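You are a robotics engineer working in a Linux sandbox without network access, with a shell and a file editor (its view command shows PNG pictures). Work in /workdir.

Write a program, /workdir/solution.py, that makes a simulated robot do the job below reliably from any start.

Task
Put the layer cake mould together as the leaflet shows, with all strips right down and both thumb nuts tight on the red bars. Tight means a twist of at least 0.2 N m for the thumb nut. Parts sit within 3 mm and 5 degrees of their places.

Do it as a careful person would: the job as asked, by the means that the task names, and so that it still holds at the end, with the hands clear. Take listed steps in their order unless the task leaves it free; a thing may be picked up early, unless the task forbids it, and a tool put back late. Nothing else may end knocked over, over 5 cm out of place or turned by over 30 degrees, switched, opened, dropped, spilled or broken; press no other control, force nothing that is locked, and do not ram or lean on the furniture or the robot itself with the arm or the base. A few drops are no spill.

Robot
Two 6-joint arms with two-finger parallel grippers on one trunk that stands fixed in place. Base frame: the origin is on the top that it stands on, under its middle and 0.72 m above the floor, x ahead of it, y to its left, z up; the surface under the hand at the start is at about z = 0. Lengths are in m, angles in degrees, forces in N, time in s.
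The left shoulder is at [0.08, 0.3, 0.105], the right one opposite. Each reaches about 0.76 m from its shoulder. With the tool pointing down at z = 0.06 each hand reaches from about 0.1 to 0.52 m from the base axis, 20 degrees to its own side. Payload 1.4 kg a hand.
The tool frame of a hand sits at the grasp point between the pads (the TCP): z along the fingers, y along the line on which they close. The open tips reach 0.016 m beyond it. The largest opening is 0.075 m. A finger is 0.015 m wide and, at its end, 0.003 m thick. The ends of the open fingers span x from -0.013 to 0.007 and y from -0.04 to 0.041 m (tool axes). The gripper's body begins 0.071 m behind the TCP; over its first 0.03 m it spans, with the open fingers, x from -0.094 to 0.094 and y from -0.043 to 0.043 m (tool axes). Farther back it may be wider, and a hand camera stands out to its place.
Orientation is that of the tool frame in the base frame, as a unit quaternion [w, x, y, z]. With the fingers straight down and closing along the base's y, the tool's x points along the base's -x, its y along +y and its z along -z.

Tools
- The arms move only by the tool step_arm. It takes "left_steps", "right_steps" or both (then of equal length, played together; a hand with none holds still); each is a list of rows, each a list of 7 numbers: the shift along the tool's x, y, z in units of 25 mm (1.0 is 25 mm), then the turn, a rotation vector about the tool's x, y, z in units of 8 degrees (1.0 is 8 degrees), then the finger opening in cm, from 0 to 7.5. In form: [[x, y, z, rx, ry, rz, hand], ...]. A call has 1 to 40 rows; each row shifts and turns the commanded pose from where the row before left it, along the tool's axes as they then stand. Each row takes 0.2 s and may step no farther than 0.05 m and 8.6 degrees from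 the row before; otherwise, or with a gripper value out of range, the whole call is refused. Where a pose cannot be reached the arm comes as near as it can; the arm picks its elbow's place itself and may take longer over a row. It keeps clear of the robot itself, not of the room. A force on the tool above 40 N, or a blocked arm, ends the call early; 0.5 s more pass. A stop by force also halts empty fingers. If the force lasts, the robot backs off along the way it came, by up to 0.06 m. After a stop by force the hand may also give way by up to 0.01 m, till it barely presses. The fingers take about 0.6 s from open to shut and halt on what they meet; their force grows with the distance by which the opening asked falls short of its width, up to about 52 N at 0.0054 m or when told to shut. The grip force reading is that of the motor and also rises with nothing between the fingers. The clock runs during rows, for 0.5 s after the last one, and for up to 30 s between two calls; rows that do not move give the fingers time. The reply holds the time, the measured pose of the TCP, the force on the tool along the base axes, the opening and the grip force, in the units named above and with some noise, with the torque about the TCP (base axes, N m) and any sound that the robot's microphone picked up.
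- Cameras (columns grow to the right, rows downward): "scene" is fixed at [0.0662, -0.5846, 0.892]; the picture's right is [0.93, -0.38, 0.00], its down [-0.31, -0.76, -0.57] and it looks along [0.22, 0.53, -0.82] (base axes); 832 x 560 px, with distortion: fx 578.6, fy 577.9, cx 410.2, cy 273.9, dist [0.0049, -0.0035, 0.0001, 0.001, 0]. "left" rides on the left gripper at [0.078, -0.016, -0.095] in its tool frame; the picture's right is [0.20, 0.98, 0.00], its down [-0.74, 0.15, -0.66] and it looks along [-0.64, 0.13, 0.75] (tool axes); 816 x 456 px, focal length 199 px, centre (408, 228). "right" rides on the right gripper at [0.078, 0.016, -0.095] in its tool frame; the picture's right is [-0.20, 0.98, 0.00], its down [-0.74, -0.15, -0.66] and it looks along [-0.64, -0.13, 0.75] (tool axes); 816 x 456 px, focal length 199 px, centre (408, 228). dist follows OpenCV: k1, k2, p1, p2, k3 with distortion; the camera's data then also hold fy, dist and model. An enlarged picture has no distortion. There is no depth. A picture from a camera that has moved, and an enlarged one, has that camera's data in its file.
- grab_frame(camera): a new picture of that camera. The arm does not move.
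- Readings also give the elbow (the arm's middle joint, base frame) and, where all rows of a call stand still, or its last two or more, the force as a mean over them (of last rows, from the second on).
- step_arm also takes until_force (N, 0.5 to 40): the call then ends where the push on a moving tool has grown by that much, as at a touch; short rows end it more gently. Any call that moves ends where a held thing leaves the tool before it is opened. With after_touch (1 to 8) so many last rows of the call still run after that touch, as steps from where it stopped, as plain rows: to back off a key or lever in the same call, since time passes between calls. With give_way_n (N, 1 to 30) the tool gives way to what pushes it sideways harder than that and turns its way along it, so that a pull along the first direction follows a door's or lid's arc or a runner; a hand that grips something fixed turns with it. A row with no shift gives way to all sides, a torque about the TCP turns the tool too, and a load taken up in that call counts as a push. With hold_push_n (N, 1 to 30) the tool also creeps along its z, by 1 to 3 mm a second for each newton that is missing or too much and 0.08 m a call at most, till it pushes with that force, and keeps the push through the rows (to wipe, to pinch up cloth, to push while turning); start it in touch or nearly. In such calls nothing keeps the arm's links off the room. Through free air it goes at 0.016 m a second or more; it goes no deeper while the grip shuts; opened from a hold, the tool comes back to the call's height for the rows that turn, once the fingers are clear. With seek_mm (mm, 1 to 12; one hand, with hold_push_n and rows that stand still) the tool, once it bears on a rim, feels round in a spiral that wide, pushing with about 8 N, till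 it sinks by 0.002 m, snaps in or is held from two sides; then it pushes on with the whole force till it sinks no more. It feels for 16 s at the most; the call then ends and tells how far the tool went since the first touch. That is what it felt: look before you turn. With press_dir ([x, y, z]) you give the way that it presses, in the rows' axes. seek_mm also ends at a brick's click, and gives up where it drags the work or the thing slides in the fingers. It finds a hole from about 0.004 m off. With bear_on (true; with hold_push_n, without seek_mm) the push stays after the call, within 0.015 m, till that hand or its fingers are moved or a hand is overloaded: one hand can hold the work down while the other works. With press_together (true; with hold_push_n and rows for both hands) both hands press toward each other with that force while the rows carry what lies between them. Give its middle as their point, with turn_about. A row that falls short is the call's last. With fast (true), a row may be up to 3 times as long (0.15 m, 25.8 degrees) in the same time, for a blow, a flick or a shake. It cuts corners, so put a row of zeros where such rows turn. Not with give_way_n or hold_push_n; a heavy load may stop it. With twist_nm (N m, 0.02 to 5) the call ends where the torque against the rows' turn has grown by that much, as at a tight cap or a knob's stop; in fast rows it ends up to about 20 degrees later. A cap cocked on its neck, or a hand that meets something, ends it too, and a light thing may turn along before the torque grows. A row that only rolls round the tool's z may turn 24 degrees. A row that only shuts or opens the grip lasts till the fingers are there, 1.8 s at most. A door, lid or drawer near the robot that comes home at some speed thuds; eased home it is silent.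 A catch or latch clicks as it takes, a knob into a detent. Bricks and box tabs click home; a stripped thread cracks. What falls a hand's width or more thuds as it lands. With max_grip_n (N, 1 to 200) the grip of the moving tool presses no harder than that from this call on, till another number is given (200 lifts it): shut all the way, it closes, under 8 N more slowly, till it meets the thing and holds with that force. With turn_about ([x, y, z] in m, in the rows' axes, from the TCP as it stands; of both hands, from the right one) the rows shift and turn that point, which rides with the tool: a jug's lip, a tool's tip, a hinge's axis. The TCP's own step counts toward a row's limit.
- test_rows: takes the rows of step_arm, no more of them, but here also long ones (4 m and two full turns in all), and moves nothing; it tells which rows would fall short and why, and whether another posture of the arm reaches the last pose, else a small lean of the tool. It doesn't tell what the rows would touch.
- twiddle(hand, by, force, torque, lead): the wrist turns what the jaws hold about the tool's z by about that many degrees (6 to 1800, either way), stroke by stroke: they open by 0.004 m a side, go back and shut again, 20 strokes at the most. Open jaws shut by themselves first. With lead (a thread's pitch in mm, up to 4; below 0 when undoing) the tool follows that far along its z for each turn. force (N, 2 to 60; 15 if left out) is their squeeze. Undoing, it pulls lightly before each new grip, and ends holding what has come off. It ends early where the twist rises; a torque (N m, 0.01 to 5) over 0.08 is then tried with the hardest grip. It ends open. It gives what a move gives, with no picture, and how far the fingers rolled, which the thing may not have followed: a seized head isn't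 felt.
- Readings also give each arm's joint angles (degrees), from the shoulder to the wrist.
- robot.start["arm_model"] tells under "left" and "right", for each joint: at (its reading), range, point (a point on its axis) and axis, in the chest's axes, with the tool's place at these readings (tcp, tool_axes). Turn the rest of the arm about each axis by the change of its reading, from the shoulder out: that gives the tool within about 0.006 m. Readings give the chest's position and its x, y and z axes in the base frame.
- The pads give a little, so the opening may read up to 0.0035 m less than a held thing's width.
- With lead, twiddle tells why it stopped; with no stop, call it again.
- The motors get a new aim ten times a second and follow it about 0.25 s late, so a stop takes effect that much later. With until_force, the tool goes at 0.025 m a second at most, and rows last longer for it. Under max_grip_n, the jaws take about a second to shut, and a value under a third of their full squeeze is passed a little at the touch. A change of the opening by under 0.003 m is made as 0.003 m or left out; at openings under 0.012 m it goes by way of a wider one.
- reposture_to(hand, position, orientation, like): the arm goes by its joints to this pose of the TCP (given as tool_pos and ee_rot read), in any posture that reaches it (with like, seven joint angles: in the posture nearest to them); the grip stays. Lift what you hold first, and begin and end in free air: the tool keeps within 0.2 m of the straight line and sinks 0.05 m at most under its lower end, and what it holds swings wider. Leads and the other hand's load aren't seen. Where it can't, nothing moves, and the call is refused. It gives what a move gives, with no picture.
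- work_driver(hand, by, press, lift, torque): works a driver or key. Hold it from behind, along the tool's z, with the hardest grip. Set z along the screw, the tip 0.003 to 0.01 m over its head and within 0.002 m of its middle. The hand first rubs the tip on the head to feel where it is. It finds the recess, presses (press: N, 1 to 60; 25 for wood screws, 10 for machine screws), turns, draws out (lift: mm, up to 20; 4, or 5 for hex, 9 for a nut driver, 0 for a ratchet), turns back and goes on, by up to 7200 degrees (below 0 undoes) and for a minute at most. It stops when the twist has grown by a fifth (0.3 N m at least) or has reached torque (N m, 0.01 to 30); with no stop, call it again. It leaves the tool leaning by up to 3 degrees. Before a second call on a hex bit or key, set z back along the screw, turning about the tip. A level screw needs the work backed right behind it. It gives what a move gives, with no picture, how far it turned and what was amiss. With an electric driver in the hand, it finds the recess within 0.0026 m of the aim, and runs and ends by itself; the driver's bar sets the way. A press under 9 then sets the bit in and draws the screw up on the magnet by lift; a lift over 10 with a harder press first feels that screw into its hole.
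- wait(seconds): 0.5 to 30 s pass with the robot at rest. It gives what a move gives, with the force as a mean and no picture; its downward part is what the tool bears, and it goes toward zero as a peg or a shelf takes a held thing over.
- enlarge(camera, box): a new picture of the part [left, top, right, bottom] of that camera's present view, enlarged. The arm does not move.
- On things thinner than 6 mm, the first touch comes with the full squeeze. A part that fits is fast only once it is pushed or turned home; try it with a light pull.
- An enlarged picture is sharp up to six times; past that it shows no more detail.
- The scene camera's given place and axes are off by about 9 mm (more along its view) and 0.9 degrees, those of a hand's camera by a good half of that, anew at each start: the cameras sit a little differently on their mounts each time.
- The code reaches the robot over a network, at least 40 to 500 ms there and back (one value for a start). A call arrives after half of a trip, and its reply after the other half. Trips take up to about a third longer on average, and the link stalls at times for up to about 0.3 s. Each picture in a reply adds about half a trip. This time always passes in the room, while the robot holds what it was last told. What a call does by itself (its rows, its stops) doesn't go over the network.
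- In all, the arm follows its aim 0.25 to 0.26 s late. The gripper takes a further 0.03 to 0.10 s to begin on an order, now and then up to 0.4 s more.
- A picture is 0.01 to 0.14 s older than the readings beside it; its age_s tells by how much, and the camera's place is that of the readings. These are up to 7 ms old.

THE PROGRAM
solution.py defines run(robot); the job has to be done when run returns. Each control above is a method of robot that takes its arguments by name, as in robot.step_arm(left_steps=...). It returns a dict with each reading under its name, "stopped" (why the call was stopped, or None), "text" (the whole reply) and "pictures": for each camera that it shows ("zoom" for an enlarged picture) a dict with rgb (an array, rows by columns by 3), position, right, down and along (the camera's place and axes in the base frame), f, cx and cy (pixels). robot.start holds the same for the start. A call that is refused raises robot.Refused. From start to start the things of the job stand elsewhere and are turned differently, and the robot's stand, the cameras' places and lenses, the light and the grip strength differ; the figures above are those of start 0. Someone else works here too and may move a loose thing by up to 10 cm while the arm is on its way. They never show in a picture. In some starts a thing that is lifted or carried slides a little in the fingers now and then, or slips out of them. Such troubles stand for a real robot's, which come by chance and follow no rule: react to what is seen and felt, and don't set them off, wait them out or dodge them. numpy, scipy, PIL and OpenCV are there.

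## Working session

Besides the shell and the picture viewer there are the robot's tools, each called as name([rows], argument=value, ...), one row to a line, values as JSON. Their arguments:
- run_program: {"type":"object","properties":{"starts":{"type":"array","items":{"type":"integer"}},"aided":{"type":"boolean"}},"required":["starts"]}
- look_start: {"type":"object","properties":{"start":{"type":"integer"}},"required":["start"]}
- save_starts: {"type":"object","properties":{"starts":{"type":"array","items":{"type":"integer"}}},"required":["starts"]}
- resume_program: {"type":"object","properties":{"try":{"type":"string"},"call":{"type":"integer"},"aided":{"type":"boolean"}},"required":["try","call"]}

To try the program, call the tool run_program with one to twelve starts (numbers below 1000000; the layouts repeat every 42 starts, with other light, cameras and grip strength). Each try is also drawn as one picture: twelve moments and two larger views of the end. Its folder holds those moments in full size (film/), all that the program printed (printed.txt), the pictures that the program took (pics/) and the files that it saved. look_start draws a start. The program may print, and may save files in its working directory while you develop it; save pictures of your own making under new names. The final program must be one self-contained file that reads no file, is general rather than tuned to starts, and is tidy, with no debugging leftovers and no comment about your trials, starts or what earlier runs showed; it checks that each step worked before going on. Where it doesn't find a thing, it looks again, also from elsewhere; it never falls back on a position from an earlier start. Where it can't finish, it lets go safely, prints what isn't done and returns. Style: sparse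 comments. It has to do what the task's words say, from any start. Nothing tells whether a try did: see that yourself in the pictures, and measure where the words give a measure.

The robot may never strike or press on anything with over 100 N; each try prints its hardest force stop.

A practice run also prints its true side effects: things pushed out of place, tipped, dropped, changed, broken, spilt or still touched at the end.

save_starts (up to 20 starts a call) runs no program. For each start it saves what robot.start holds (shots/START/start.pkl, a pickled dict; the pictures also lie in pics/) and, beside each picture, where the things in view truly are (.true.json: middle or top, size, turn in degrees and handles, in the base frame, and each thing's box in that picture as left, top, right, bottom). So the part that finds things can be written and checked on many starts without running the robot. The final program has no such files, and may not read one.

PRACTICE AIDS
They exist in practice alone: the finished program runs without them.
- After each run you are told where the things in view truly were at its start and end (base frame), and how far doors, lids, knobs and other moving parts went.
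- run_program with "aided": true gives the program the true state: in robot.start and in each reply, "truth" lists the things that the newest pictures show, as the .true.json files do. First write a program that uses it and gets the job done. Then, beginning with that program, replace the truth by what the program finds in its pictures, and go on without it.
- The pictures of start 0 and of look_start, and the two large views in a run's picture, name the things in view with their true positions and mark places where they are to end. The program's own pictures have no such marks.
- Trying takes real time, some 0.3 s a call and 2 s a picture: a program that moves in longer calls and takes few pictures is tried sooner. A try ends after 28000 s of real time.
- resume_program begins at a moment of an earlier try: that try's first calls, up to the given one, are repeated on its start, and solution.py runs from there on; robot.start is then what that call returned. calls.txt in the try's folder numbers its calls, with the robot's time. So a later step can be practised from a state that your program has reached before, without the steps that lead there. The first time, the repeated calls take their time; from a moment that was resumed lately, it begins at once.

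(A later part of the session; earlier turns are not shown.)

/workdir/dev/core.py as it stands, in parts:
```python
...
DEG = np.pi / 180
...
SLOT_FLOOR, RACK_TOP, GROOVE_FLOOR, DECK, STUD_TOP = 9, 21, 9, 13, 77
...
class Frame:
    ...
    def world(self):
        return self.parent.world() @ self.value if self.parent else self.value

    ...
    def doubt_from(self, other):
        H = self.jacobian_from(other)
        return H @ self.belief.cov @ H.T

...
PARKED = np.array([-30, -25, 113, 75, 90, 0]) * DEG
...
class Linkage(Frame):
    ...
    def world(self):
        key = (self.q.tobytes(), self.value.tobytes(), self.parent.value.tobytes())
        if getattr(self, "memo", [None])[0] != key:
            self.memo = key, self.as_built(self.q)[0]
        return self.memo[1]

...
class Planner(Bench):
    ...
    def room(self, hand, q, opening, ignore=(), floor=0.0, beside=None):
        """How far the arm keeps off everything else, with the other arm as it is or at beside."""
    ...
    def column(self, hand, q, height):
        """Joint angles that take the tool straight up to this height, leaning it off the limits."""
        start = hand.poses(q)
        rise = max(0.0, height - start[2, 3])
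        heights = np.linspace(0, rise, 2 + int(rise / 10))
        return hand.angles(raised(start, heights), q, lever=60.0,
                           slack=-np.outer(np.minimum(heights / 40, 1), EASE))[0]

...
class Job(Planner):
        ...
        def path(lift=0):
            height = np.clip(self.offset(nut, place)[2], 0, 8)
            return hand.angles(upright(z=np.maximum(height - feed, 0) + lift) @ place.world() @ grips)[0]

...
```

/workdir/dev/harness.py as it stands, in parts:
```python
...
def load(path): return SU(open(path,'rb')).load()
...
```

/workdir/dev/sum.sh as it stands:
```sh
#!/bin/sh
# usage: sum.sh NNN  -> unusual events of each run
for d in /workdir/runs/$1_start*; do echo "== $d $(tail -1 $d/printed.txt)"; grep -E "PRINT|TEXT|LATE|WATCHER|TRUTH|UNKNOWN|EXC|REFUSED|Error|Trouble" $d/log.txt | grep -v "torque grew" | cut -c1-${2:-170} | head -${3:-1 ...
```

run_program(starts=[34,37,38,39,40,41], aided=true)

```text
start 34: the program ran to its end; ended at 578 s after 376 calls; force stops 0; side effects: none; picture: runs/045_start34/film.png
truly, at the start (base frame, m): mould base plate middle [0.313, 0.041, 0.039], turned -2.0 degrees; long mould strip middle [0.212, 0.317, 0.031], turned -91.0 degrees; long mould strip middle [0.252, 0.316, 0.031], turned -91.0 degrees; long mould strip middle [0.292, 0.315, 0.031], turned -91.0 degrees; long mould strip middle [0.332, 0.314, 0.031], turned -91.0 degrees; cross mould strip middle [0.203, -0.168, 0.029], turned -100.0 degrees; cross mould strip middle [0.242, -0.175, 0.029], turned -100.0 degrees; cross mould strip middle [0.282, -0.182, 0.029], turned -100.0 degrees; clamp bar middle [0.37, -0.209, 0.008], turned -106.0 degrees; clamp bar middle [0.448, -0.289, 0.008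], turned -98.0 degrees; thumb nut middle [0.521, 0.135, 0.008], turned 112.0 degrees; thumb nut middle [0.481, 0.327, 0.008], turned -8.0 degrees; long strip holder middle [0.272, 0.316, 0.011], turned -91.0 degrees; cross strip holder middle [0.242, -0.175, 0.011], turned -100.0 degrees; sieve middle [0.67, -0.44, 0.046], turned -100.0 degrees; leaflet middle [0.664, -0.014, 0.133], turned -92.0 degrees
truly, at the end (base frame, m): mould base plate middle [0.313, 0.041, 0.039], turned -2.0 degrees; long mould strip middle [0.315, 0.108, 0.031], turned -2.0 degrees; long mould strip middle [0.311, -0.027, 0.031], turned 178.0 degrees; long mould strip middle [0.312, 0.018, 0.031], turned -2.0 degrees; long mould strip middle [0.314, 0.063, 0.031], turned 178.0 degrees; cross mould strip middle [0.313, 0.041, 0.033], turned -92.0 degrees; cross mould strip middle [0.368, 0.039, 0.033], turned -92.0 degrees; cross mould strip middle [0.258, 0.042, 0.033], turned -92.0 degrees; clamp bar middle [0.37, -0.209, 0.008], turned -106.0 degrees; clamp bar middle [0.448, -0.289, 0.008], turned -98.0 degrees; thumb nut middle [0.521, 0.135, 0.008], turned 112.0 degrees; thumb nut middle [0.481, 0.327, 0.008], turned -8.0 degrees; long strip holder middle [0.271, 0.316, 0.011], turned -91.0 degrees; cross strip holder middle [0.242, -0.175, 0.011], turned -100.0 degrees
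SystemError: stop here
calls 376 pics 118 clock 578.0 real 712 cpu 126

start 37: the program ran to its end; ended at 547 s after 366 calls; force stops 0; side effects: none; picture: runs/045_start37/film.png
truly, at the start (base frame, m): mould base plate middle [0.231, 0.021, 0.039], turned 20.0 degrees; long mould strip middle [0.187, 0.328, 0.031], turned -64.0 degrees; long mould strip middle [0.223, 0.346, 0.031], turned -64.0 degrees; long mould strip middle [0.259, 0.364, 0.031], turned -64.0 degrees; long mould strip middle [0.295, 0.382, 0.031], turned -64.0 degrees; cross mould strip middle [0.169, -0.225, 0.029], turned -85.0 degrees; cross mould strip middle [0.209, -0.222, 0.029], turned -85.0 degrees; cross mould strip middle [0.248, -0.218, 0.029], turned -85.0 degrees; clamp bar middle [0.359, -0.204, 0.008], turned -94.0 degrees; clamp bar middle [0.453, -0.258, 0.008], turned 94.0 degrees; thumb nut middle [0.509, 0.217, 0.008], turned 137.0 degrees; thumb nut middle [0.45, 0.319, 0.008], turned -93.0 degrees; long strip holder middle [0.241, 0.355, 0.011], turned -64.0 degrees; cross strip holder middle [0.209, -0.222, 0.011], turned -85.0 degrees; sieve middle [0.67, -0.39, 0.046], turned -100.0 degrees; leaflet middle [0.675, 0.039, 0.133], turned -85.0 degrees
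truly, at the end (base frame, m): mould base plate middle [0.231, 0.021, 0.039], turned 20.0 degrees; long mould strip middle [0.253, -0.043, 0.031], turned -160.0 degrees; long mould strip middle [0.223, 0.042, 0.031], turned 20.0 degrees; long mould strip middle [0.238, -0.001, 0.031], turned -160.0 degrees; long mould strip middle [0.207, 0.084, 0.031], turned 20.0 degrees; cross mould strip middle [0.179, 0.002, 0.033], turned -70.0 degrees; cross mould strip middle [0.283, 0.039, 0.033], turned -70.0 degrees; cross mould strip middle [0.231, 0.02, 0.033], turned -70.0 degrees; clamp bar middle [0.359, -0.204, 0.008], turned -94.0 degrees; clamp bar middle [0.453, -0.258, 0.008], turned 94.0 degrees; thumb nut middle [0.509, 0.217, 0.008], turned 137.0 degrees; thumb nut middle [0.45, 0.319, 0.008], turned -93.0 degrees; long strip holder middle [0.241, 0.355, 0.011], turned -64.0 degrees; cross strip holder middle [0.209, -0.222, 0.011], turned -85.0 degrees
SystemError: stop here
calls 365 pics 109 clock 547.4 real 705 cpu 147

start 38: the program ran to its end; ended at 573 s after 307 calls; force stops 0; side effects: none; picture: runs/045_start38/film.png
truly, at the start (base frame, m): mould base plate middle [0.352, 0.056, 0.039], turned -157.0 degrees; long mould strip middle [0.163, 0.348, 0.031], turned -98.0 degrees; long mould strip middle [0.203, 0.343, 0.031], turned -98.0 degrees; long mould strip middle [0.242, 0.337, 0.031], turned -98.0 degrees; long mould strip middle [0.282, 0.331, 0.031], turned -98.0 degrees; cross mould strip middle [0.169, -0.214, 0.029], turned -83.0 degrees; cross mould strip middle [0.209, -0.209, 0.029], turned -83.0 degrees; cross mould strip middle [0.248, -0.204, 0.029], turned -83.0 degrees; clamp bar middle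 [0.342, -0.214, 0.008], turned -64.0 degrees; clamp bar middle [0.419, -0.233, 0.008], turned 89.0 degrees; thumb nut middle [0.423, 0.241, 0.008], turned -76.0 degrees; thumb nut middle [0.467, 0.308, 0.008], turned 152.0 degrees; long strip holder middle [0.222, 0.34, 0.011], turned -98.0 degrees; cross strip holder middle [0.209, -0.209, 0.011], turned -83.0 degrees; sieve middle [0.67, -0.39, 0.046], turned -100.0 degrees; leaflet middle [0.672, 0.036, 0.133], turned -86.0 degrees
truly, at the end (base frame, m): mould base plate middle [0.352, 0.056, 0.039], turned -157.0 degrees; long mould strip middle [0.379, -0.006, 0.031], turned 23.0 degrees; long mould strip middle [0.343, 0.077, 0.031], turned -157.0 degrees; long mould strip middle [0.361, 0.036, 0.031], turned 23.0 degrees; long mould strip middle [0.326, 0.118, 0.031], turned 23.0 degrees; cross mould strip middle [0.119, -0.218, 0.003], turned -85.0 degrees; cross mould strip middle [0.209, -0.209, 0.029], turned -83.0 degrees; cross mould strip middle [0.248, -0.204, 0.029], turned -83.0 degrees; clamp bar middle [0.342, -0.214, 0.008], turned -64.0 degrees; clamp bar middle [0.419, -0.233, 0.008], turned 89.0 degrees; thumb nut middle [0.423, 0.241, 0.008], turned -76.0 degrees; thumb nut middle [0.467, 0.308, 0.008], turned 152.0 degrees; cross strip holder middle [0.209, -0.209, 0.011], turned -83.0 degrees; long strip holder middle [0.221, 0.34, 0.011], turned -98.0 degrees
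calls 305 pics 83 clock 572.8 real 670 cpu 131

start 39: the program ran to its end; ended at 563 s after 382 calls; force stops 0; side effects: none; picture: runs/045_start39/film.png
truly, at the start (base frame, m): mould base plate middle [0.349, 0.051, 0.039], turned 16.0 degrees; long mould strip middle [0.197, 0.343, 0.031], turned -88.0 degrees; long mould strip middle [0.237, 0.344, 0.031], turned -88.0 degrees; long mould strip middle [0.277, 0.345, 0.031], turned -88.0 degrees; long mould strip middle [0.317, 0.346, 0.031], turned -88.0 degrees; cross mould strip middle [0.17, -0.23, 0.029], turned -76.0 degrees; cross mould strip middle [0.208, -0.22, 0.029], turned -76.0 degrees; cross mould strip middle [0.247, -0.211, 0.029], turned -76.0 degrees; clamp bar middle [0.336, -0.193, 0.008], turned -81.0 degrees; clamp bar middle [0.443, -0.172, 0.008], turned -108.0 degrees; thumb nut middle [0.402, 0.277, 0.008], turned 139.0 degrees; thumb nut middle [0.471, 0.27, 0.008], turned -122.0 degrees; long strip holder middle [0.257, 0.345, 0.011], turned -88.0 degrees; cross strip holder middle [0.208, -0.22, 0.011], turned -76.0 degrees; sieve middle [0.67, -0.39, 0.046], turned -100.0 degrees; leaflet middle [0.657, 0.109, 0.133], turned -79.0 degrees
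truly, at the end (base frame, m): mould base plate middle [0.349, 0.051, 0.039], turned 16.0 degrees; long mould strip middle [0.342, 0.072, 0.031], turned -164.0 degrees; long mould strip middle [0.368, -0.015, 0.031], turned -164.0 degrees; long mould strip middle [0.355, 0.028, 0.031], turned 16.0 degrees; long mould strip middle [0.33, 0.115, 0.031], turned -164.0 degrees; cross mould strip middle [0.296, 0.034, 0.033], turned 106.0 degrees; cross mould strip middle [0.349, 0.05, 0.033], turned -74.0 degrees; cross mould strip middle [0.402, 0.065, 0.033], turned -74.0 degrees; clamp bar middle [0.336, -0.193, 0.008], turned -81.0 degrees; clamp bar middle [0.443, -0.172, 0.008], turned -108.0 degrees; thumb nut middle [0.402, 0.277, 0.008], turned 139.0 degrees; thumb nut middle [0.471, 0.27, 0.008], turned -122.0 degrees; long strip holder middle [0.257, 0.344, 0.011], turned -88.0 degrees; cross strip holder middle [0.208, -0.22, 0.011], turned -76.0 degrees
SystemError: stop here
calls 381 pics 117 clock 562.7 real 707 cpu 131

start 40: the program ran to its end; ended at 303 s after 147 calls; force stops 0; side effects: none; picture: runs/045_start40/film.png
truly, at the start (base frame, m): mould base plate middle [0.273, -0.163, 0.039], turned -112.0 degrees; long mould strip middle [0.182, 0.107, 0.031], turned -74.0 degrees; long mould strip middle [0.22, 0.118, 0.031], turned -74.0 degrees; long mould strip middle [0.259, 0.129, 0.031], turned -74.0 degrees; long mould strip middle [0.297, 0.14, 0.031], turned -74.0 degrees; cross mould strip middle [0.227, -0.448, 0.029], turned -64.0 degrees; cross mould strip middle [0.262, -0.43, 0.029], turned -64.0 degrees; cross mould strip middle [0.298, -0.413, 0.029], turned -64.0 degrees; clamp bar middle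 [0.396, -0.435, 0.008], turned 92.0 degrees; clamp bar middle [0.468, -0.324, 0.008], turned 79.0 degrees; thumb nut middle [0.441, -0.019, 0.008], turned 84.0 degrees; thumb nut middle [0.438, 0.034, 0.008], turned 0.0 degrees; cross strip holder middle [0.262, -0.43, 0.011], turned -64.0 degrees; long strip holder middle [0.239, 0.123, 0.011], turned -74.0 degrees; leaflet middle [0.651, -0.131, 0.133], turned -90.0 degrees; sieve middle [0.67, -0.59, 0.046], turned -100.0 degrees
truly, at the end (base frame, m): mould base plate middle [0.273, -0.163, 0.039], turned -112.0 degrees; long mould strip middle [0.182, 0.107, 0.031], turned -74.0 degrees; long mould strip middle [0.219, 0.12, 0.031], turned -75.0 degrees; long mould strip middle [0.294, -0.171, 0.031], turned -112.0 degrees; long mould strip middle [0.26, -0.001, 0.021], turned -148.0 degrees; cross mould strip middle [0.227, -0.448, 0.029], turned -64.0 degrees; cross mould strip middle [0.262, -0.43, 0.029], turned -64.0 degrees; cross mould strip middle [0.298, -0.413, 0.029], turned -64.0 degrees; clamp bar middle [0.396, -0.435, 0.008], turned 92.0 degrees; clamp bar middle [0.468, -0.324, 0.008], turned 79.0 degrees; thumb nut middle [0.441, -0.019, 0.008], turned 84.0 degrees; thumb nut middle [0.438, 0.034, 0.008], turned 0.0 degrees; cross strip holder middle [0.262, -0.43, 0.011], turned -64.0 degrees; long strip holder middle [0.239, 0.123, 0.011], turned -74.0 degrees
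calls 147 pics 40 clock 302.5 real 433 cpu 134

start 41: the program ran to its end; ended at 447 s after 328 calls; force stops 0; side effects: none; picture: runs/045_start41/film.png
truly, at the start (base frame, m): mould base plate middle [0.262, 0.047, 0.039], turned 176.0 degrees; long mould strip middle [0.214, 0.334, 0.031], turned -89.0 degrees; long mould strip middle [0.254, 0.335, 0.031], turned -89.0 degrees; long mould strip middle [0.294, 0.335, 0.031], turned -89.0 degrees; long mould strip middle [0.334, 0.336, 0.031], turned -89.0 degrees; cross mould strip middle [0.23, -0.192, 0.029], turned -121.0 degrees; cross mould strip middle [0.264, -0.212, 0.029], turned -121.0 degrees; cross mould strip middle [0.298, -0.233, 0.029], turned -121.0 degrees; clamp bar middle [0.412, -0.295, 0.008], turned -82.0 degrees; clamp bar middle [0.48, 0.015, 0.008], turned -114.0 degrees; thumb nut middle [0.472, 0.179, 0.008], turned 120.0 degrees; thumb nut middle [0.535, 0.308, 0.008], turned 109.0 degrees; long strip holder middle [0.274, 0.335, 0.011], turned -89.0 degrees; cross strip holder middle [0.264, -0.212, 0.011], turned -121.0 degrees; sieve middle [0.67, -0.39, 0.046], turned -100.0 degrees; leaflet middle [0.681, 0.137, 0.133], turned -93.0 degrees
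truly, at the end (base frame, m): mould base plate middle [0.262, 0.047, 0.039], turned 176.0 degrees; long mould strip middle [0.264, 0.069, 0.031], turned 176.0 degrees; long mould strip middle [0.267, 0.114, 0.031], turned -4.0 degrees; long mould strip middle [0.257, -0.021, 0.031], turned -4.0 degrees; long mould strip middle [0.26, 0.024, 0.031], turned 176.0 degrees; cross mould strip middle [0.262, 0.047, 0.033], turned -94.0 degrees; cross mould strip middle [0.207, 0.051, 0.033], turned -94.0 degrees; cross mould strip middle [0.317, 0.042, 0.033], turned -94.0 degrees; clamp bar middle [0.412, -0.295, 0.008], turned -82.0 degrees; clamp bar middle [0.48, 0.015, 0.008], turned -114.0 degrees; thumb nut middle [0.472, 0.179, 0.008], turned 120.0 degrees; thumb nut middle [0.535, 0.308, 0.008], turned 109.0 degrees; long strip holder middle [0.274, 0.335, 0.011], turned -89.0 degrees; cross strip holder middle [0.264, -0.212, 0.011], turned -121.0 degrees
SystemError: stop here
calls 328 pics 102 clock 447.1 real 561 cpu 108
```

```bash
cd /workdir; dev/sum.sh 045 150 9; for s in 34 37 38 39 40 41; do echo == $s; grep -E "guesses|located" runs/045_start$s/log.txt | grep -v "located NOT" | cut -c1-200 | head -14; done
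```

```text
== /workdir/runs/045_start34 calls 376 pics 118 clock 578.0 real 712 cpu 126
[  85  141.0] PRINT Once more: injected slip
[ 180  279.8] PRINT Once more: the long strip has slid in the fingers
[ 258  405.3] PRINT Once more: injected slip
[ 376  578.0] PRINT Not done: 2 of the 2 clamp bars.
[ 376  578.0] PRINT Not done: 2 of the 2 thumb nuts.
[ 376  578.0] EXCEPTION Traceback (most recent call last):
    if parts[0].shape is BAR: raise SystemError('stop here')
SystemError: stop here
== /workdir/runs/045_start37 calls 365 pics 109 clock 547.4 real 705 cpu 147
[  85  130.6] PRINT Once more: injected slip
[ 136  205.9] PRINT Once more: the long strip holder is not where it was
[ 186  288.4] REFUSED reposture_to it found no way there; nothing moved
[ 190  300.2] PRINT Once more: the right arm was held up
[ 245  388.3] PRINT Once more: injected slip
[ 365  547.4] PRINT Not done: 2 of the 2 clamp bars.
[ 365  547.4] PRINT Not done: 2 of the 2 thumb nuts.
[ 365  547.4] EXCEPTION Traceback (most recent call last):
    if parts[0].shape is BAR: raise SystemError('stop here')
== /workdir/runs/045_start38 calls 305 pics 83 clock 572.8 real 670 cpu 131
[  50   94.5] REFUSED reposture_to it found no way there; nothing moved
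[  86  171.8] PRINT Once more: injected slip
[ 142  272.7] PRINT Once more: the fingers missed the long strip
[ 152  288.6] PRINT Once more: the fingers don't get to the long strip
[ 166  317.1] REFUSED reposture_to it found no way there; nothing moved
[ 187  357.8] PRINT Once more: the long strip has slid in the fingers
[ 260  499.8] PRINT Once more: injected slip
[ 277  531.7] TEXT step_arm stopped in row 8 (right hand): the arm was blocked (arm near the robot's body); the commanded pose is now the measured one
[ 277  531.7] PRINT Once more: stopped in row 8 (right hand): the arm was blocked (arm near the robot's body); the commanded pose is now the measured 
== /workdir/runs/045_start39 calls 381 pics 117 clock 562.7 real 707 cpu 131
[  90  136.1] PRINT Once more: injected slip
[ 114  178.9] REFUSED reposture_to it found no way there; nothing moved
[ 229  346.6] PRINT Once more: injected slip
[ 351  520.5] PRINT Once more: the cross strip has slid in the fingers
[ 381  562.7] PRINT Not done: 2 of the 2 clamp bars.
[ 381  562.7] PRINT Not done: 2 of the 2 thumb nuts.
[ 381  562.7] EXCEPTION Traceback (most recent call last):
    if parts[0].shape is BAR: raise SystemError('stop here')
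SystemError: stop here
== /workdir/runs/045_start40 calls 147 pics 40 clock 302.5 real 433 cpu 134
[  83  139.1] PRINT Once more: injected slip
[ 132  236.8] PRINT Once more: the left arm has no free way
[ 134  245.2] PRINT Once more: the left arm has no free way
[ 136  252.8] PRINT Once more: the left arm has no free way
[ 138  261.2] PRINT Once more: the left arm has no free way
[ 140  268.8] PRINT Once more: the left arm has no free way
[ 142  276.8] PRINT Giving up: the left arm has no free way
[ 143  296.9] TEXT step_arm stopped in row 34 (right hand): the force on the tool changed by as much as was asked; the commanded pose now lies on the 
[ 147  302.5] PRINT Not done: 3 of the 4 long strips.
== /workdir/runs/045_start41 calls 328 pics 102 clock 447.1 real 561 cpu 108
[  84  127.0] PRINT Once more: injected slip
[ 208  289.9] PRINT Once more: injected slip
[ 328  447.1] PRINT Not done: 2 of the 2 clamp bars.
[ 328  447.1] PRINT Not done: 2 of the 2 thumb nuts.
[ 328  447.1] EXCEPTION Traceback (most recent call last):
    if parts[0].shape is BAR: raise SystemError('stop here')
SystemError: stop here
== 34
[  94  151.3]   guesses 0.76 LONG@ 0.78/335+0.78/333 chi1 [211. 319.  44.] t0 | 0.16 LONG@ 0.31/267+0.48/263 chi63 [202. 313.  37.] t12
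[  94  151.3] located LONG long strip holder [211.16 318.97  43.63] tilt 0 truth ([0.22, 0.32, 0.043], 0)
[  95  151.3]   guesses 0.73 LONG@ 0.72/320+0.78/320 chi0 [211. 319.  43.] t0 | 0.30 LONG@ 0.15/334+0.58/338 chi13 [204. 313.  45.] t6
[  95  151.3] located LONG long strip holder [211.16 319.1   43.16] tilt 0 truth ([0.22, 0.32, 0.043], 0)
[ 267  415.8]   guesses 0.79 CROSS@ 0.85/291+0.72/92 chi1 [ 284. -185.   42.] t1 | 0.48 CROSS@ 0.60/205+0.50/65 chi18 [ 283. -187.   30.] t2
[ 267  415.8] located CROSS cross strip holder [ 284.24 -184.51   42.11] tilt 1 truth ([0.29, -0.182, 0.041], 0)
[ 268  415.8]   guesses 0.80 CROSS@ 0.87/264+0.72/86 chi1 [ 285. -183.   40.] t0 | 0.20 CROSS@ 0.22/199+0.33/63 chi2 [ 276. -185.   28.] t3
[ 268  415.8] located CROSS cross strip holder [ 285.25 -183.09   40.31] tilt 0 truth ([0.29, -0.182, 0.041], 0)
== 37
[  94  139.9]   guesses 0.77 FLAT_LONG 0.81/263+0.82/107 chi2 [216. 326.  24.] t90 | 0.35 FLAT_LONG 0.39/279+0.37/197 chi2 [216. 326.  23.] t89
[  94  139.9] located FLAT_LONG None [216.32 326.43  23.59] tilt 90 truth ([0.21, 0.335, 0.024], 90)
[  95  139.9]   guesses 0.70 FLAT_LONG 0.69/249+0.85/123 chi2 [216. 327.  22.] t93 | 0.28 FLAT_LONG 0.32/266+0.31/182 chi0 [216. 326.  24.] t91
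[  95  139.9] located FLAT_LONG None [216.25 326.75  22.37] tilt 93 truth ([0.21, 0.335, 0.024], 90)
[ 254  398.0]   guesses 0.66 CROSS@ 0.78/282+0.32/64 chi1 [ 245. -227.   41.] t0 | 0.47 CROSS@ 0.76/233+0.21/71 chi35 [ 236. -219.   34.] t2
[ 254  398.0] located CROSS cross strip holder [ 245.26 -226.52   41.11] tilt 0 truth ([0.257, -0.218, 0.041], 0)
[ 255  398.0]   guesses 0.70 CROSS@ 0.82/270+0.30/58 chi0 [ 245. -227.   41.] t0 | 0.30 CROSS@ 0.39/273+0.30/68 chi11 [ 240. -225.   40.] t3
[ 255  398.0] located CROSS cross strip holder [ 245.26 -226.51   41.1 ] tilt 0 truth ([0.257, -0.218, 0.041], 0)
== 38
[  95  183.4]   guesses 0.78 FLAT_LONG 0.81/222+0.84/217 chi4 [225. 342.  27.] t79 | 0.46 LONG@ 0.47/304+0.52/319 chi6 [247. 337.  46.] t2
[  95  183.4] located FLAT_LONG None [224.7  342.29  26.66] tilt 79 truth ([0.225, 0.341, 0.027], 77)
[  96  183.4]   guesses 0.72 FLAT_LONG 0.68/227+0.84/224 chi0 [225. 342.  27.] t80 | 0.39 LONG@ 0.44/307+0.40/316 chi3 [245. 338.  44.] t4
[  96  183.4] located FLAT_LONG None [224.65 342.3   26.62] tilt 80 truth ([0.225, 0.341, 0.027], 77)
[ 269  512.4]   guesses 0.63 FLAT_CROSS 0.68/323+0.72/79 chi2 [ 123. -215.    4.] t88 | 0.26 FLAT_CROSS 0.26/309+0.48/87 chi2 [ 123. -215.    4.] t93
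[ 269  512.4] located FLAT_CROSS None [ 122.53 -215.16    4.1 ] tilt 88 truth ([0.119, -0.218, 0.003], 90)
[ 270  512.4]   guesses 0.53 FLAT_CROSS 0.57/323+0.67/81 chi2 [ 122. -216.    3.] t88 | 0.27 FLAT_CROSS 0.28/309+0.46/89 chi1 [ 123. -216.    4.] t93
[ 270  512.4] located FLAT_CROSS None [ 122.21 -215.55    2.97] tilt 88 truth ([0.119, -0.218, 0.003], 90)
== 39
[  99  146.3]   guesses 0.80 FLAT_LONG 0.79/268+0.87/316 chi0 [249. 353.  24.] t90 | 0.48 FLAT_LONG 0.47/250+0.54/311 chi0 [250. 353.  24.] t90
[  99  146.3] located FLAT_LONG None [249.48 352.83  23.52] tilt 90 truth ([0.257, 0.345, 0.024], 90)
[ 100  146.3]   guesses 0.71 FLAT_LONG 0.61/281+0.87/284 chi0 [249. 353.  24.] t90 | 0.39 FLAT_LONG 0.34/314+0.48/331 chi0 [249. 353.  24.] t90
[ 100  146.3] located FLAT_LONG None [249.34 353.01  23.64] tilt 90 truth ([0.257, 0.345, 0.024], 90)
[ 238  356.1]   guesses 0.75 FLAT_CROSS 0.83/221+0.72/75 chi1 [ 154. -223.   22.] t90 | 0.31 FLAT_CROSS 0.30/249+0.54/76 chi1 [ 154. -222.   21.] t93
[ 238  356.1] located FLAT_CROSS None [ 154.39 -222.85   21.86] tilt 90 truth ([0.157, -0.23, 0.024], 90)
[ 239  356.1]   guesses 0.75 FLAT_CROSS 0.84/221+0.68/75 chi1 [ 154. -222.   20.] t91 | 0.37 CROSS@ 0.44/277+0.50/15 chi12 [ 175. -216.   41.] t1
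[ 239  356.1] located FLAT_CROSS None [ 154.45 -222.19   20.45] tilt 91 truth ([0.157, -0.23, 0.024], 90)
== 40
[  92  150.4]   guesses 0.67 FLAT_LONG 0.84/244+0.54/170 chi0 [348. 156.   3.] t89 | 0.32 FLAT_LONG 0.43/253+0.29/176 chi0 [348. 157.   3.] t91
[  92  150.4] located FLAT_LONG None [347.68 156.4    3.22] tilt 89 truth ([0.347, 0.154, 0.003], 90)
[  93  150.4]   guesses 0.49 FLAT_LONG 0.57/240+0.53/166 chi1 [349. 157.   2.] t90 | 0.30 FLAT_LONG 0.40/249+0.28/174 chi1 [349. 157.   2.] t90
[  96  159.5]   guesses 0.68 FLAT_LONG 0.83/345+0.50/154 chi0 [349. 156.   1.] t88 | 0.29 FLAT_LONG 0.37/341+0.27/158 chi0 [348. 156.   3.] t92
[  96  159.5] located FLAT_LONG None [348.75 156.17   1.28] tilt 88 truth ([0.347, 0.154, 0.003], 90)
[  97  159.5]   guesses 0.51 FLAT_LONG 0.58/345+0.52/162 chi0 [348. 156.   2.] t90 | 0.24 FLAT_LONG 0.29/341+0.28/167 chi0 [348. 156.   2.] t90
[ 102  173.7]   guesses 0.66 FLAT_LONG 0.86/207+0.54/175 chi1 [348. 157.   3.] t90 | 0.33 FLAT_LONG 0.48/202+0.29/181 chi1 [348. 157.   3.] t90
[ 102  173.7] located FLAT_LONG None [347.96 157.33   2.81] tilt 90 truth ([0.347, 0.154, 0.003], 90)
[ 103  173.7]   guesses 0.52 FLAT_LONG 0.61/198+0.54/172 chi1 [349. 157.   2.] t90 | 0.28 FLAT_LONG 0.39/192+0.29/177 chi1 [349. 157.   2.] t90
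[ 106  183.7]   guesses 0.67 FLAT_LONG 0.81/348+0.52/152 chi0 [348. 158.   3.] t89 | 0.32 FLAT_LONG 0.42/344+0.26/154 chi0 [347. 158.   3.] t91
[ 106  183.7] located FLAT_LONG None [347.65 157.75   2.73] tilt 89 truth ([0.347, 0.154, 0.003], 90)
[ 107  183.7]   guesses 0.55 FLAT_LONG 0.64/348+0.52/156 chi0 [348. 158.   2.] t89 | 0.26 FLAT_LONG 0.32/344+0.27/160 chi0 [348. 158.   2.] t91
[ 107  183.7] located FLAT_LONG None [347.88 157.7    2.15] tilt 89 truth ([0.347, 0.154, 0.003], 90)
== 41
[  93  136.5]   guesses 0.80 LONG@ 0.83/343+0.84/319 chi7 [343. 335.  43.] t0 | 0.53 LONG@ 0.83/344+0.84/320 chi88 [342. 335.  43.] t0
[  93  136.5] located LONG long strip holder [342.62 335.23  42.79] tilt 0 truth ([0.347, 0.336, 0.043], 0)
[  94  136.5]   guesses 0.81 LONG@ 0.80/327+0.84/303 chi0 [343. 335.  43.] t0 | 0.67 LONG@ 0.78/313+0.83/292 chi36 [343. 335.  43.] t0
[  94  136.5] located LONG long strip holder [342.82 335.33  42.52] tilt 0 truth ([0.347, 0.336, 0.043], 0)
[ 217  299.2]   guesses 0.71 CROSS@ 0.78/230 chi7 [ 256. -224.   40.] t1 | 0.66 CROSS@ 0.84/176 chi35 [ 251. -220.   40.] t18
[ 217  299.2] located CROSS cross strip holder [ 255.82 -223.7    39.8 ] tilt 1 truth ([0.264, -0.224, 0.041], 0)
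[ 218  299.2]   guesses 0.76 CROSS@ 0.81/230 chi0 [ 256. -224.   40.] t0 | 0.06 CROSS@ 0.15/272 chi13 [ 265. -214.   49.] t2
[ 218  299.2] located CROSS cross strip holder [ 255.92 -223.74   39.95] tilt 0 truth ([0.264, -0.224, 0.041], 0)
```

```bash
cd /workdir; lg(){ awk -F'[][ ]+' -v a=$2 -v b=$3 '$2>=a && $2<=b' runs/045_start$1/log.txt | grep -vE "  confirm|SNAPSHOT|settle|guesses" | cut -c1-165; }; echo == 40; lg 40 110 132; echo == 38; lg 38 270 305 | grep -v follow; lg 38 128 187 | grep -vE "swing|follow"; echo == 37; lg 37 165 192; echo == 34; lg 34 165 180| grep -vE "swing|follow"; echo == 39; lg 39 325 352| grep -vE "swing|follow"
```

```text
== 40
[ 110  195.8]   swing left [ 33.26  15.56  88.6   78.    97.42 -47.45] miss [ 0.12  0.26 -0.12  0.28 -0.06 -0.06] sag [0. 0. 0. 0. 0. 0.]
[ 111  196.9]   follow left miss [-0.08  0.03 -0.02  0.3  -0.06 -0.16] [-1.04  0.54  0.01 -0.26 -0.19 -0.12] F [-3.2  2.3 -2.3] gap 15.0
[ 113  200.4]   follow left miss [ 0.01  0.59 -0.33  0.05 -0.15 -0.13] [ 1.23 -0.34 -1.76 -0.32 -0.12 -0.18] F [ 1.1 -0.4  3.6] gap 59.8
[ 115  202.3]   follow left miss [ 0.03  0.57  0.26  0.03 -0.4   0.03] [-0.19  2.69 -4.   -0.87 -0.33 -0.11] F [-0.5  0.3  7. ] gap 59.8
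[ 117  205.2]   grip left 0 gap 43.0 58.6
[ 118  207.3]   follow left miss [-0.03 -0.54  0.28 -0.08  0.1  -0.01] [-1.01  0.07  1.62  0.3   0.17  0.06] F [ 0.2 -0.1 -3. ] gap 43.0
[ 119  207.3]   TRACK-WIDE long strip moved [ 0.18  0.14  0.03  0.74 -1.25  0.62] 0.68/217
[ 119  207.3] plan meeting [ 78.97 -15.24 135.04  14.26 141.67 -90.24] [-31.85 -21.43   2.5 ]
[ 120  218.5]   follow left miss [-0.28 -0.11 -0.   -0.23  0.   -0.3 ] [-0.57 -1.75  0.21  0.2   0.22  0.02] F [ 0.5  0.5 -2.7] gap 43.0
[ 121  220.0]   swing left [ 78.97 -15.24 135.04  14.26 141.67 -90.24] miss [-0.05 -0.34  0.12 -0.55  0.27 -0.55] sag [0. 0. 0. 0. 0. 0.]
[ 122  221.1]   follow left miss [ 0.02  0.16 -0.47 -0.04  0.38  0.15] [-1.06 -2.73  0.52  0.25 -0.35  0.42] F [-0.8 -3.9  1.2] gap 43.0
[ 123  222.7]   swing right [ 31.62 -11.42 109.65  47.74  47.64  -4.67] miss [ 0.07 -0.28  0.06 -0.27 -0.27  0.24] sag [0. 0. 0. 0. 0. 0.]
[ 124  223.8]   follow right miss [ 0.05 -0.22  0.08  0.06  0.03  0.24] [-0.35 -0.95  0.5  -0.    0.03 -0.15] F [ 1.4  0.7 -0.8] gap 30.0
[ 125  223.8]   track long strip moved [-0.98 -1.21  1.55  0.45  1.22  0.55] 0.79/247
[ 127  227.1]   track long strip moved [-0.75 -0.01  0.12  0.14  0.13  0.05] 0.74/249
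[ 128  229.8]   follow right miss [ 0.04  0.17 -0.51  0.01  0.04 -0.03] [ 2.73 -0.55  0.23  0.    0.23  0.27] F [ 1.3 -0.6  1.9] gap 30.0
[ 129  231.2]   grip right 0 gap 4.1 58.9
[ 130  232.4]   grip left 70 gap 70.0 0.0
[ 131  234.5]   follow left miss [ 0.16  0.39 -0.08  0.39  0.19  0.43] [ 1.07  1.05 -0.16 -0.24 -0.16 -0.24] F [ 2.2 -1.4 -2.8] gap 70.0
[ 132  236.8]   follow right miss [-0.23  0.15 -0.71  0.47 -0.5   0.12] [ 2.62 -1.6   1.91  0.36  0.22 -0.2 ] F [-1.5  1.8 -2.3] gap 4.0
[ 132  236.8] plan LONG 0.16 right lean 15 [-34.54   0.    42.68] to base plate [ 0.  67.5  9. ]
[ 132  236.8] PRINT Once more: the left arm has no free way
== 38
[ 270  512.4] located FLAT_CROSS None [ 122.21 -215.55    2.97] tilt 88 truth ([0.119, -0.218, 0.003], 90)
[ 271  522.1]   swing right [  30.  -25.   82.   78.   90. -105.] miss [ 0.51  0.45 -0.46  0.1   0.09  0.1 ] sag [0. 0. 0. 0. 0. 0.]
[ 273  523.4] plan FLAT_CROSS 6.48 right lean 30 [ 6.07 -0.   19.51] to
[ 274  527.2]   swing right [ 67.06 -31.08 124.7   78.    90.41 -31.17] miss [ 0.25  0.33  0.33 -0.2  -0.47  0.12] sag [0. 0. 0. 0. 0. 0.]
[ 277  531.7] TEXT step_arm stopped in row 8 (right hand): the arm was blocked (arm near the robot's body); the commanded pose is now the measured one ['stops so far
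[ 277  531.7] PRINT Once more: stopped in row 8 (right hand): the arm was blocked (arm near the robot's body); the commanded pose is now the measured one
[ 278  533.0] TEXT step_arm None ['stops so far: 1']
[ 279  534.3] TEXT step_arm None ['stops so far: 1']
[ 279  534.3] plan FLAT_CROSS 6.18 right lean 30 [ 6.07 -0.   19.51] to
[ 280  536.8] TEXT step_arm None ['stops so far: 1']
[ 281  538.1] TEXT reposture_to None ['stops so far: 1']
[ 281  538.1]   swing right [ 67.21 -31.08 124.8   78.    90.36 -30.97] miss [-0.4  -0.57  0.   -0.11 -0.22 -0.17] sag [0. 0. 0. 0. 0. 0.]
[ 282  539.4] TEXT step_arm None ['stops so far: 1']
[ 284  542.7] TEXT step_arm None ["right hand out of reach, approached as far as the arm can: row 8 (row 8: the arm would meet the robot's body; short by 0.008 m and
[ 284  542.7] PRINT Once more: the right arm was held up
[ 285  544.0] TEXT step_arm None ['stops so far: 1']
[ 286  545.7] TEXT step_arm None ['stops so far: 1']
[ 286  545.7] plan FLAT_CROSS 6.23 right lean 30 [ 6.07 -0.   19.51] to
[ 287  547.1] TEXT step_arm None ['right hand out of reach, approached as far as the arm can: row 1 (row 1: joint 4 at its end (1 is at the shoulder); short by 0.018
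[ 287  547.1] PRINT Once more: the right arm was held up
[ 288  548.4] TEXT step_arm None ['stops so far: 1']
[ 289  549.4] TEXT step_arm None ['right hand out of reach, approached as far as the arm can: row 1 (row 1: joint 4 at its end (1 is at the shoulder); short by 0.005
[ 289  549.4] plan FLAT_CROSS 6.23 right lean 30 [ 6.07 -0.   19.51] to
[ 290  551.4] TEXT step_arm None ['stops so far: 1']
[ 291  552.6] TEXT reposture_to None ['stops so far: 1']
[ 291  552.6]   swing right [ 67.09 -31.09 124.81  78.    90.35 -30.98] miss [-0.4  -0.4   0.03 -0.18 -0.16 -0.18] sag [0. 0. 0. 0. 0. 0.]
[ 292  553.9] TEXT step_arm None ['stops so far: 1']
[ 294  557.0] TEXT step_arm None ["right hand out of reach, approached as far as the arm can: row 8 (row 8: the arm would meet the robot's body; short by 0.008 m and
[ 294  557.0] PRINT Once more: the right arm was held up
[ 295  558.3] TEXT step_arm None ['stops so far: 1']
[ 296  559.9] TEXT step_arm None ['stops so far: 1']
[ 296  559.9] plan FLAT_CROSS 6.27 right lean 30 [ 6.07 -0.   19.51] to
[ 297  561.3] TEXT step_arm None ['right hand out of reach, approached as far as the arm can: row 1 (row 1: joint 4 at its end (1 is at the shoulder); short by 0.008
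[ 297  561.3] PRINT Once more: the right arm was held up
[ 298  562.6] TEXT step_arm None ['stops so far: 1']
[ 299  563.7] TEXT step_arm None ['right hand out of reach, approached as far as the arm can: row 1 (row 1: joint 4 at its end (1 is at the shoulder); short by 0.005
[ 299  563.7] plan FLAT_CROSS 6.27 right lean 30 [ 6.07 -0.   19.51] to
[ 300  565.5] TEXT step_arm None ['stops so far: 1']
[ 301  566.7] TEXT reposture_to None ['stops so far: 1']
[ 301  566.7]   swing right [ 67.   -31.11 124.81  78.    90.26 -31.01] miss [-0.09 -0.49 -0.06 -0.11  0.04 -0.01] sag [0. 0. 0. 0. 0. 0.]
[ 302  568.0] TEXT step_arm None ['stops so far: 1']
[ 304  571.2] TEXT step_arm None ["right hand out of reach, approached as far as the arm can: row 8 (row 8: the arm would meet the robot's body; short by 0.007 m and
[ 304  571.2] PRINT Giving up: the right arm was held up
[ 305  572.8] TEXT step_arm None ['right hand out of reach, approached as far as the arm can: row 3 (row 3: joint 4 at its end (1 is at the shoulder); short by 0.02 
[ 305  572.8] PRINT Not done: 3 of the 3 cross strips.
[ 305  572.8] PRINT Not done: 2 of the 2 clamp bars.
[ 305  572.8] PRINT Not done: 2 of the 2 thumb nuts.
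[ 130  250.2]   track long strip moved [-0.03  0.04 -0.14 -0.01  0.05  0.02] 0.73/209 0.56/234
[ 130  250.2] released long strip off [-0.26  0.15 -0.28 -0.28  0.06  0.17] F [ 3.4 -2.1 -1.5] gap 20.2 truth [0.343, 0.077, 0.031] -157.0 0 [0.009, 0.053]
[ 130  250.2] plan FLAT_LONG 0.83 left lean 15 [30.88 -0.   20.69] to
[ 130  250.2] plan FLAT_LONG 0.83 left lean 15 [30.88 -0.   20.69] to
[ 141  271.1]   grip left 0 gap 0.0 44.3
[ 142  272.7]   grip left 60 gap 59.9 0.0
[ 142  272.7] PRINT Once more: the fingers missed the long strip
[ 144  275.3] plan FLAT_LONG 0.80 left lean 15 [-30.88   0.    20.69] to
[ 148  280.9]   CONFIRM-NOT left long strip blur 1.8 sup 0.38 chi 4 moved [ 0. -0.  0.  0. -0.  0.] l0.38/233
[ 152  288.6] PRINT Once more: the fingers don't get to the long strip
[ 154  291.2] plan FLAT_LONG 1.06 left lean 10 [26.23  0.   20.89] to
[ 163  305.2]   grip left 0 gap 42.8 59.1
[ 165  307.4]   TRACK-WIDE long strip moved [-1.07  0.   -0.16  1.01 -0.68  0.93] 0.62/226
[ 165  307.4] plan meeting [ 74.16 -20.74 133.49  22.55 145.78 -83.97] [-32.92 -21.04   2.5 ]
[ 166  317.1] REFUSED reposture_to it found no way there; nothing moved
[ 171  328.8]   TRACK-WIDE long strip moved [-0.9  -1.48 -0.13  3.5   0.43  0.12] 0.76/268
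[ 173  335.7]   track long strip moved [ 0.45 -0.6   0.51  0.03 -0.13 -0.09] 0.73/265
[ 175  340.6]   grip right 0 gap 4.1 59.2
[ 176  342.2]   grip left 70 gap 69.8 0.0
[ 178  347.1] plan LONG 0.17 right lean 20 [-35.45   0.07  37.48] to base plate [  0.  -22.5   9. ]
[ 187  357.8]   TRACK-WIDE long strip moved [ 1.33 -0.04 -5.68 -0.01  0.32 -0.14] 0.57/121 0.73/303
[ 187  357.8] PRINT Once more: the long strip has slid in the fingers
== 37
[ 165  251.5]   follow left miss [-0.04  0.52  0.76 -1.12  0.2   0.17] [ 1.07  0.31 -6.97  0.22  0.14  0.22] F [ 2.4 -2.2  6.3] gap 4.2
[ 165  251.5] lowered long strip off [ 1.11 -0.25 -0.88  0.21 -0.13 -0.21] F [ 2.4 -2.2  6.3] gap 4.2
[ 167  251.5]   TRACK-WIDE long strip moved [-0.15 -0.06 -0.24  0.06 -0.02  0.07] 0.77/95 0.60/230
[ 167  251.5] seen long strip off [ 0.36 -0.32 -0.82  0.27 -0.16 -0.11] F [ 2.4 -2.2  6.3] gap 4.2 truth [0.253, -0.043, 0.031] -160.0 0 [0.009, 0.053]
[ 169  258.6]   grip left 20 gap 20.2 0.0
[ 170  260.4]   follow left miss [ 0.08 -0.39  0.73 -0.54  0.09  0.06] [-0.52 -0.68 -0.7  -0.15  0.15 -0.02] F [ 0.6  0.9 -2.7] gap 20.2
[ 172  260.4]   track long strip moved [ 0.04 -0.09 -0.16 -0.03 -0.05 -0.02] 0.77/200 0.55/241
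[ 172  260.4] released long strip off [ 0.23 -0.18 -0.23 -0.15 -0.12 -0.13] F [ 0.6  0.9 -2.7] gap 20.2 truth [0.253, -0.043, 0.031] -160.0 0 [0.009, 0.053]
[ 172  260.4] plan FLAT_LONG 0.93 left lean 15 [-30.88   0.    20.69] to
[ 172  260.4] plan FLAT_LONG 0.93 left lean 15 [-30.88   0.    20.69] to
[ 173  263.8]   swing right [-30. -25. 113.  75.  90.   0.] miss [-0.13  0.15  0.24 -0.13  0.73  0.39] sag [0. 0. 0. 0. 0. 0.]
[ 174  264.8]   follow right miss [-0.14 -0.09 -0.34  0.05 -0.26 -0.31] [ 1.1  -0.17  1.51  0.24  0.37  0.17] F [-0.9  1.1  0.5] gap 75.0
[ 175  266.2]   follow left miss [0.02 0.18 0.04 0.27 0.31 0.19] [ 0.28 -1.39 -1.52  0.56  0.13  0.18] F [ 5.5 -6.4  2.4] gap 20.2
[ 176  268.2]   swing left [-54.63 -27.89 129.71  78.    73.59  62.54] miss [-0.16  0.14 -0.07  0.57 -0.08 -0.25] sag [0. 0. 0. 0. 0. 0.]
[ 177  269.2]   follow left miss [ 0.19 -0.29 -0.09 -0.08  0.08  0.33] [-0.23  0.76  0.73 -0.31  0.25  0.03] F [-0.1 -2.   0.5] gap 20.2
[ 179  272.1]   follow left miss [ 0.15 -0.39 -0.04  0.32 -0.2   0.19] [-1.49 -0.09  1.13 -0.15 -0.13  0.02] F [-0.9 -0.4  2.1] gap 60.2
[ 181  273.8]   follow left miss [ 0.45  0.62  0.9  -1.53  0.09  0.43] [ 0.4   0.07 -5.52  0.14  0.07 -0.01] F [-3.2  2.  10.8] gap 60.2
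[ 183  276.0]   grip left 0 gap 42.8 54.8
[ 184  278.0]   follow left miss [-0.12  0.23 -0.24  0.31 -0.01 -0.13] [ 0.08 -0.18  0.63  0.23 -0.14  0.06] F [-0.8 -0.1 -1.7] gap 42.8
[ 185  278.0]   track long strip moved [ 1.76 -0.67 -0.69 -0.91  0.22 -0.63] 0.68/180
[ 185  278.0] plan meeting [ 64.04  -7.28 122.06  33.68 124.93 -98.62] [ 15.5 -22.    2.5]
[ 186  288.4]   follow left miss [-0.98  0.54 -0.19 -0.17 -0.86 -0.86] [ 0.78  1.6  -0.96  0.13 -0.26 -0.1 ] F [-0.1  1.8 -2.2] gap 42.8
[ 186  288.4] REFUSED reposture_to it found no way there; nothing moved
[ 187  296.5]   follow left miss [-0.08 -0.48  0.26 -0.9   0.72 -0.43] [-3.92 -1.64  1.91  0.74 -0.89  0.28] F [-0.4  3.6 -3. ] gap 42.8
[ 187  296.5]   swing left [ 63.84  -8.19 105.89  50.64 124.82 -98.82] miss [-0.08 -0.48  0.26 -0.9   0.72 -0.43] sag [-0.14 -0.12 -0.09 -0.07 -0.04 -0.19]
[ 188  297.5]   follow left miss [ 0.05 -0.2   0.16 -0.68  0.52 -0.02] [-1.84 -1.36  0.99  0.51 -0.58  0.36] F [ 1.4 -3.5  2. ] gap 42.8
[ 189  299.1]   swing right [25.92 35.44 38.   82.53 29.28 -6.21] miss [-0.04  0.41 -0.5   1.15 -0.21 -0.21] sag [0. 0. 0. 0. 0. 0.]
[ 190  300.2] PRINT Once more: the right arm was held up
[ 192  302.2] plan FLAT_LONG 0.00 left lean 15 [-30.56   0.01  18.36] to
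== 34
[ 171  269.7]   grip left 0 gap 4.2 53.5
[ 180  279.8]   TRACK-WIDE long strip moved [-2.17  0.18 -3.43  0.16  3.74  0.17] 0.57/123 0.74/309
[ 180  279.8] PRINT Once more: the long strip has slid in the fingers
== 39
[ 325  489.9] lowered cross strip off [ 0.19  0.71 -1.11  0.32  0.01 -0.19] F [4.5 6.2 5.2] gap 4.0
[ 327  489.9]   track cross strip moved [-0.19 -0.08 -0.4  -0.11  0.11  0.07] 0.77/101 0.74/151
[ 327  489.9] seen cross strip off [ 0.38 -0.47 -1.24  0.29  0.06 -0.13] F [4.5 6.2 5.2] gap 4.0 truth [0.349, 0.05, 0.033] -74.0 0 [0.013, 0.053]
[ 329  493.5]   grip right 20 gap 20.0 0.0
[ 332  495.1]   track cross strip moved [-0.09 -0.12 -0.26 -0.17  0.08  0.02] 0.76/191 0.74/167
[ 332  495.1] released cross strip off [ 0.29 -0.6  -0.43  0.38  0.09 -0.02] F [-1.1  0.  -2.5] gap 20.0 truth [0.349, 0.05, 0.033] -74.0 0 [0.013, 0.053]
[ 332  495.1] plan CROSS 2.82 left lean 25 [-5.95  0.   40.57] to base plate [56.  0. 13.]
[ 332  495.1] plan CROSS 2.82 left lean 25 [-5.95  0.   40.57] to base plate [56.  0. 13.]
[ 342  510.1]   grip left 0 gap 4.2 57.4
[ 351  520.5]   TRACK-WIDE cross strip moved [-1.09 -0.04 -4.34  0.11  0.51 -0.15] 0.80/152 0.82/293
[ 351  520.5] PRINT Once more: the cross strip has slid in the fingers
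```

```bash
cd /workdir/tmp; cat > r1.py <<'E'
import sys; sys.path.insert(0,'/workdir/dev')
import harness as H
from core import *
j=H.load('/workdir/runs/045_start40/state0132.pkl')
h,t=j.hands
print(h.arm.q/DEG, t.arm.q/DEG, h.tool.world()[:3,3], t.tool.world()[:3,3],t.held.world()[:3,3])
print('room here',j.room(h,h.arm.q,h.opening,floor=77),j.room(h,h.arm.q,h.opening,[t.held],floor=77),j.room(h,h.arm.q,h.opening,floor=77,beside=PARKED))
floor = STUD_TOP + 18 + 2 * np.sqrt(h.tool.doubt_from(None)[2, 2])
for height in (110,245):
    up,end=j.column(h,h.arm.q,height),j.column(h,PARKED,height)[-1]
    for retreat in (0,24):
        middle = (up[-1] + end) / 2 + np.array([0, -1, 1, 0, 0, 0]) * retreat * DEG
        across = np.vstack([np.linspace(up[-1], middle, 12), np.linspace(middle, end, 12)])
        print(height,retreat,up[-1]/DEG,j.room(h,across,h.opening,floor=floor-10).round())
E
python r1.py
```

```text
[ 87.81 -19.21 131.57  31.09 147.1  -79.1 ] [ 32.37 -11.25 110.86  47.08  48.06  -3.39] [233.4   60.8  206.68] [247.42 -47.72 192.47] [260.79   2.7  175.36]
room here -7.532028824540561 -7.532028824540561 -7.532028824540561
110 0 [ 87.81 -19.21 131.57  31.09 147.1  -79.1 ] [-8. 19. 24. 27. 36. 30. 25. 35. 48. 45. 43. 41. 41. 40. 39. 39. 40. 42. 44. 47. 51. 55. 60. 65.]
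110 24 [ 87.81 -19.21 131.57  31.09 147.1  -79.1 ] [ -8.  20.  39.  39.  37.  35.  28.  18.   8.  -2. -12. -21. -21. -16. -10.  -3.   4.  11.  19.  28.  37.  46.  56.  65.]
245 0 [ 87.75 -19.86 123.27  39.96 147.06 -79.2 ] [ -7.  19.  45.  45.  56.  63.  62.  71.  72.  80.  89. 100. 100. 101. 102. 103. 106. 109. 111. 111. 110. 109. 108. 108.]
245 24 [ 87.75 -19.86 123.27  39.96 147.06 -79.2 ] [ -7.  20.  46.  60.  78.  81.  76.  67.  58.  50.  41.  33.  33.  40.  48.  56.  65.  74.  84.  94. 100. 103. 105. 108.]
```

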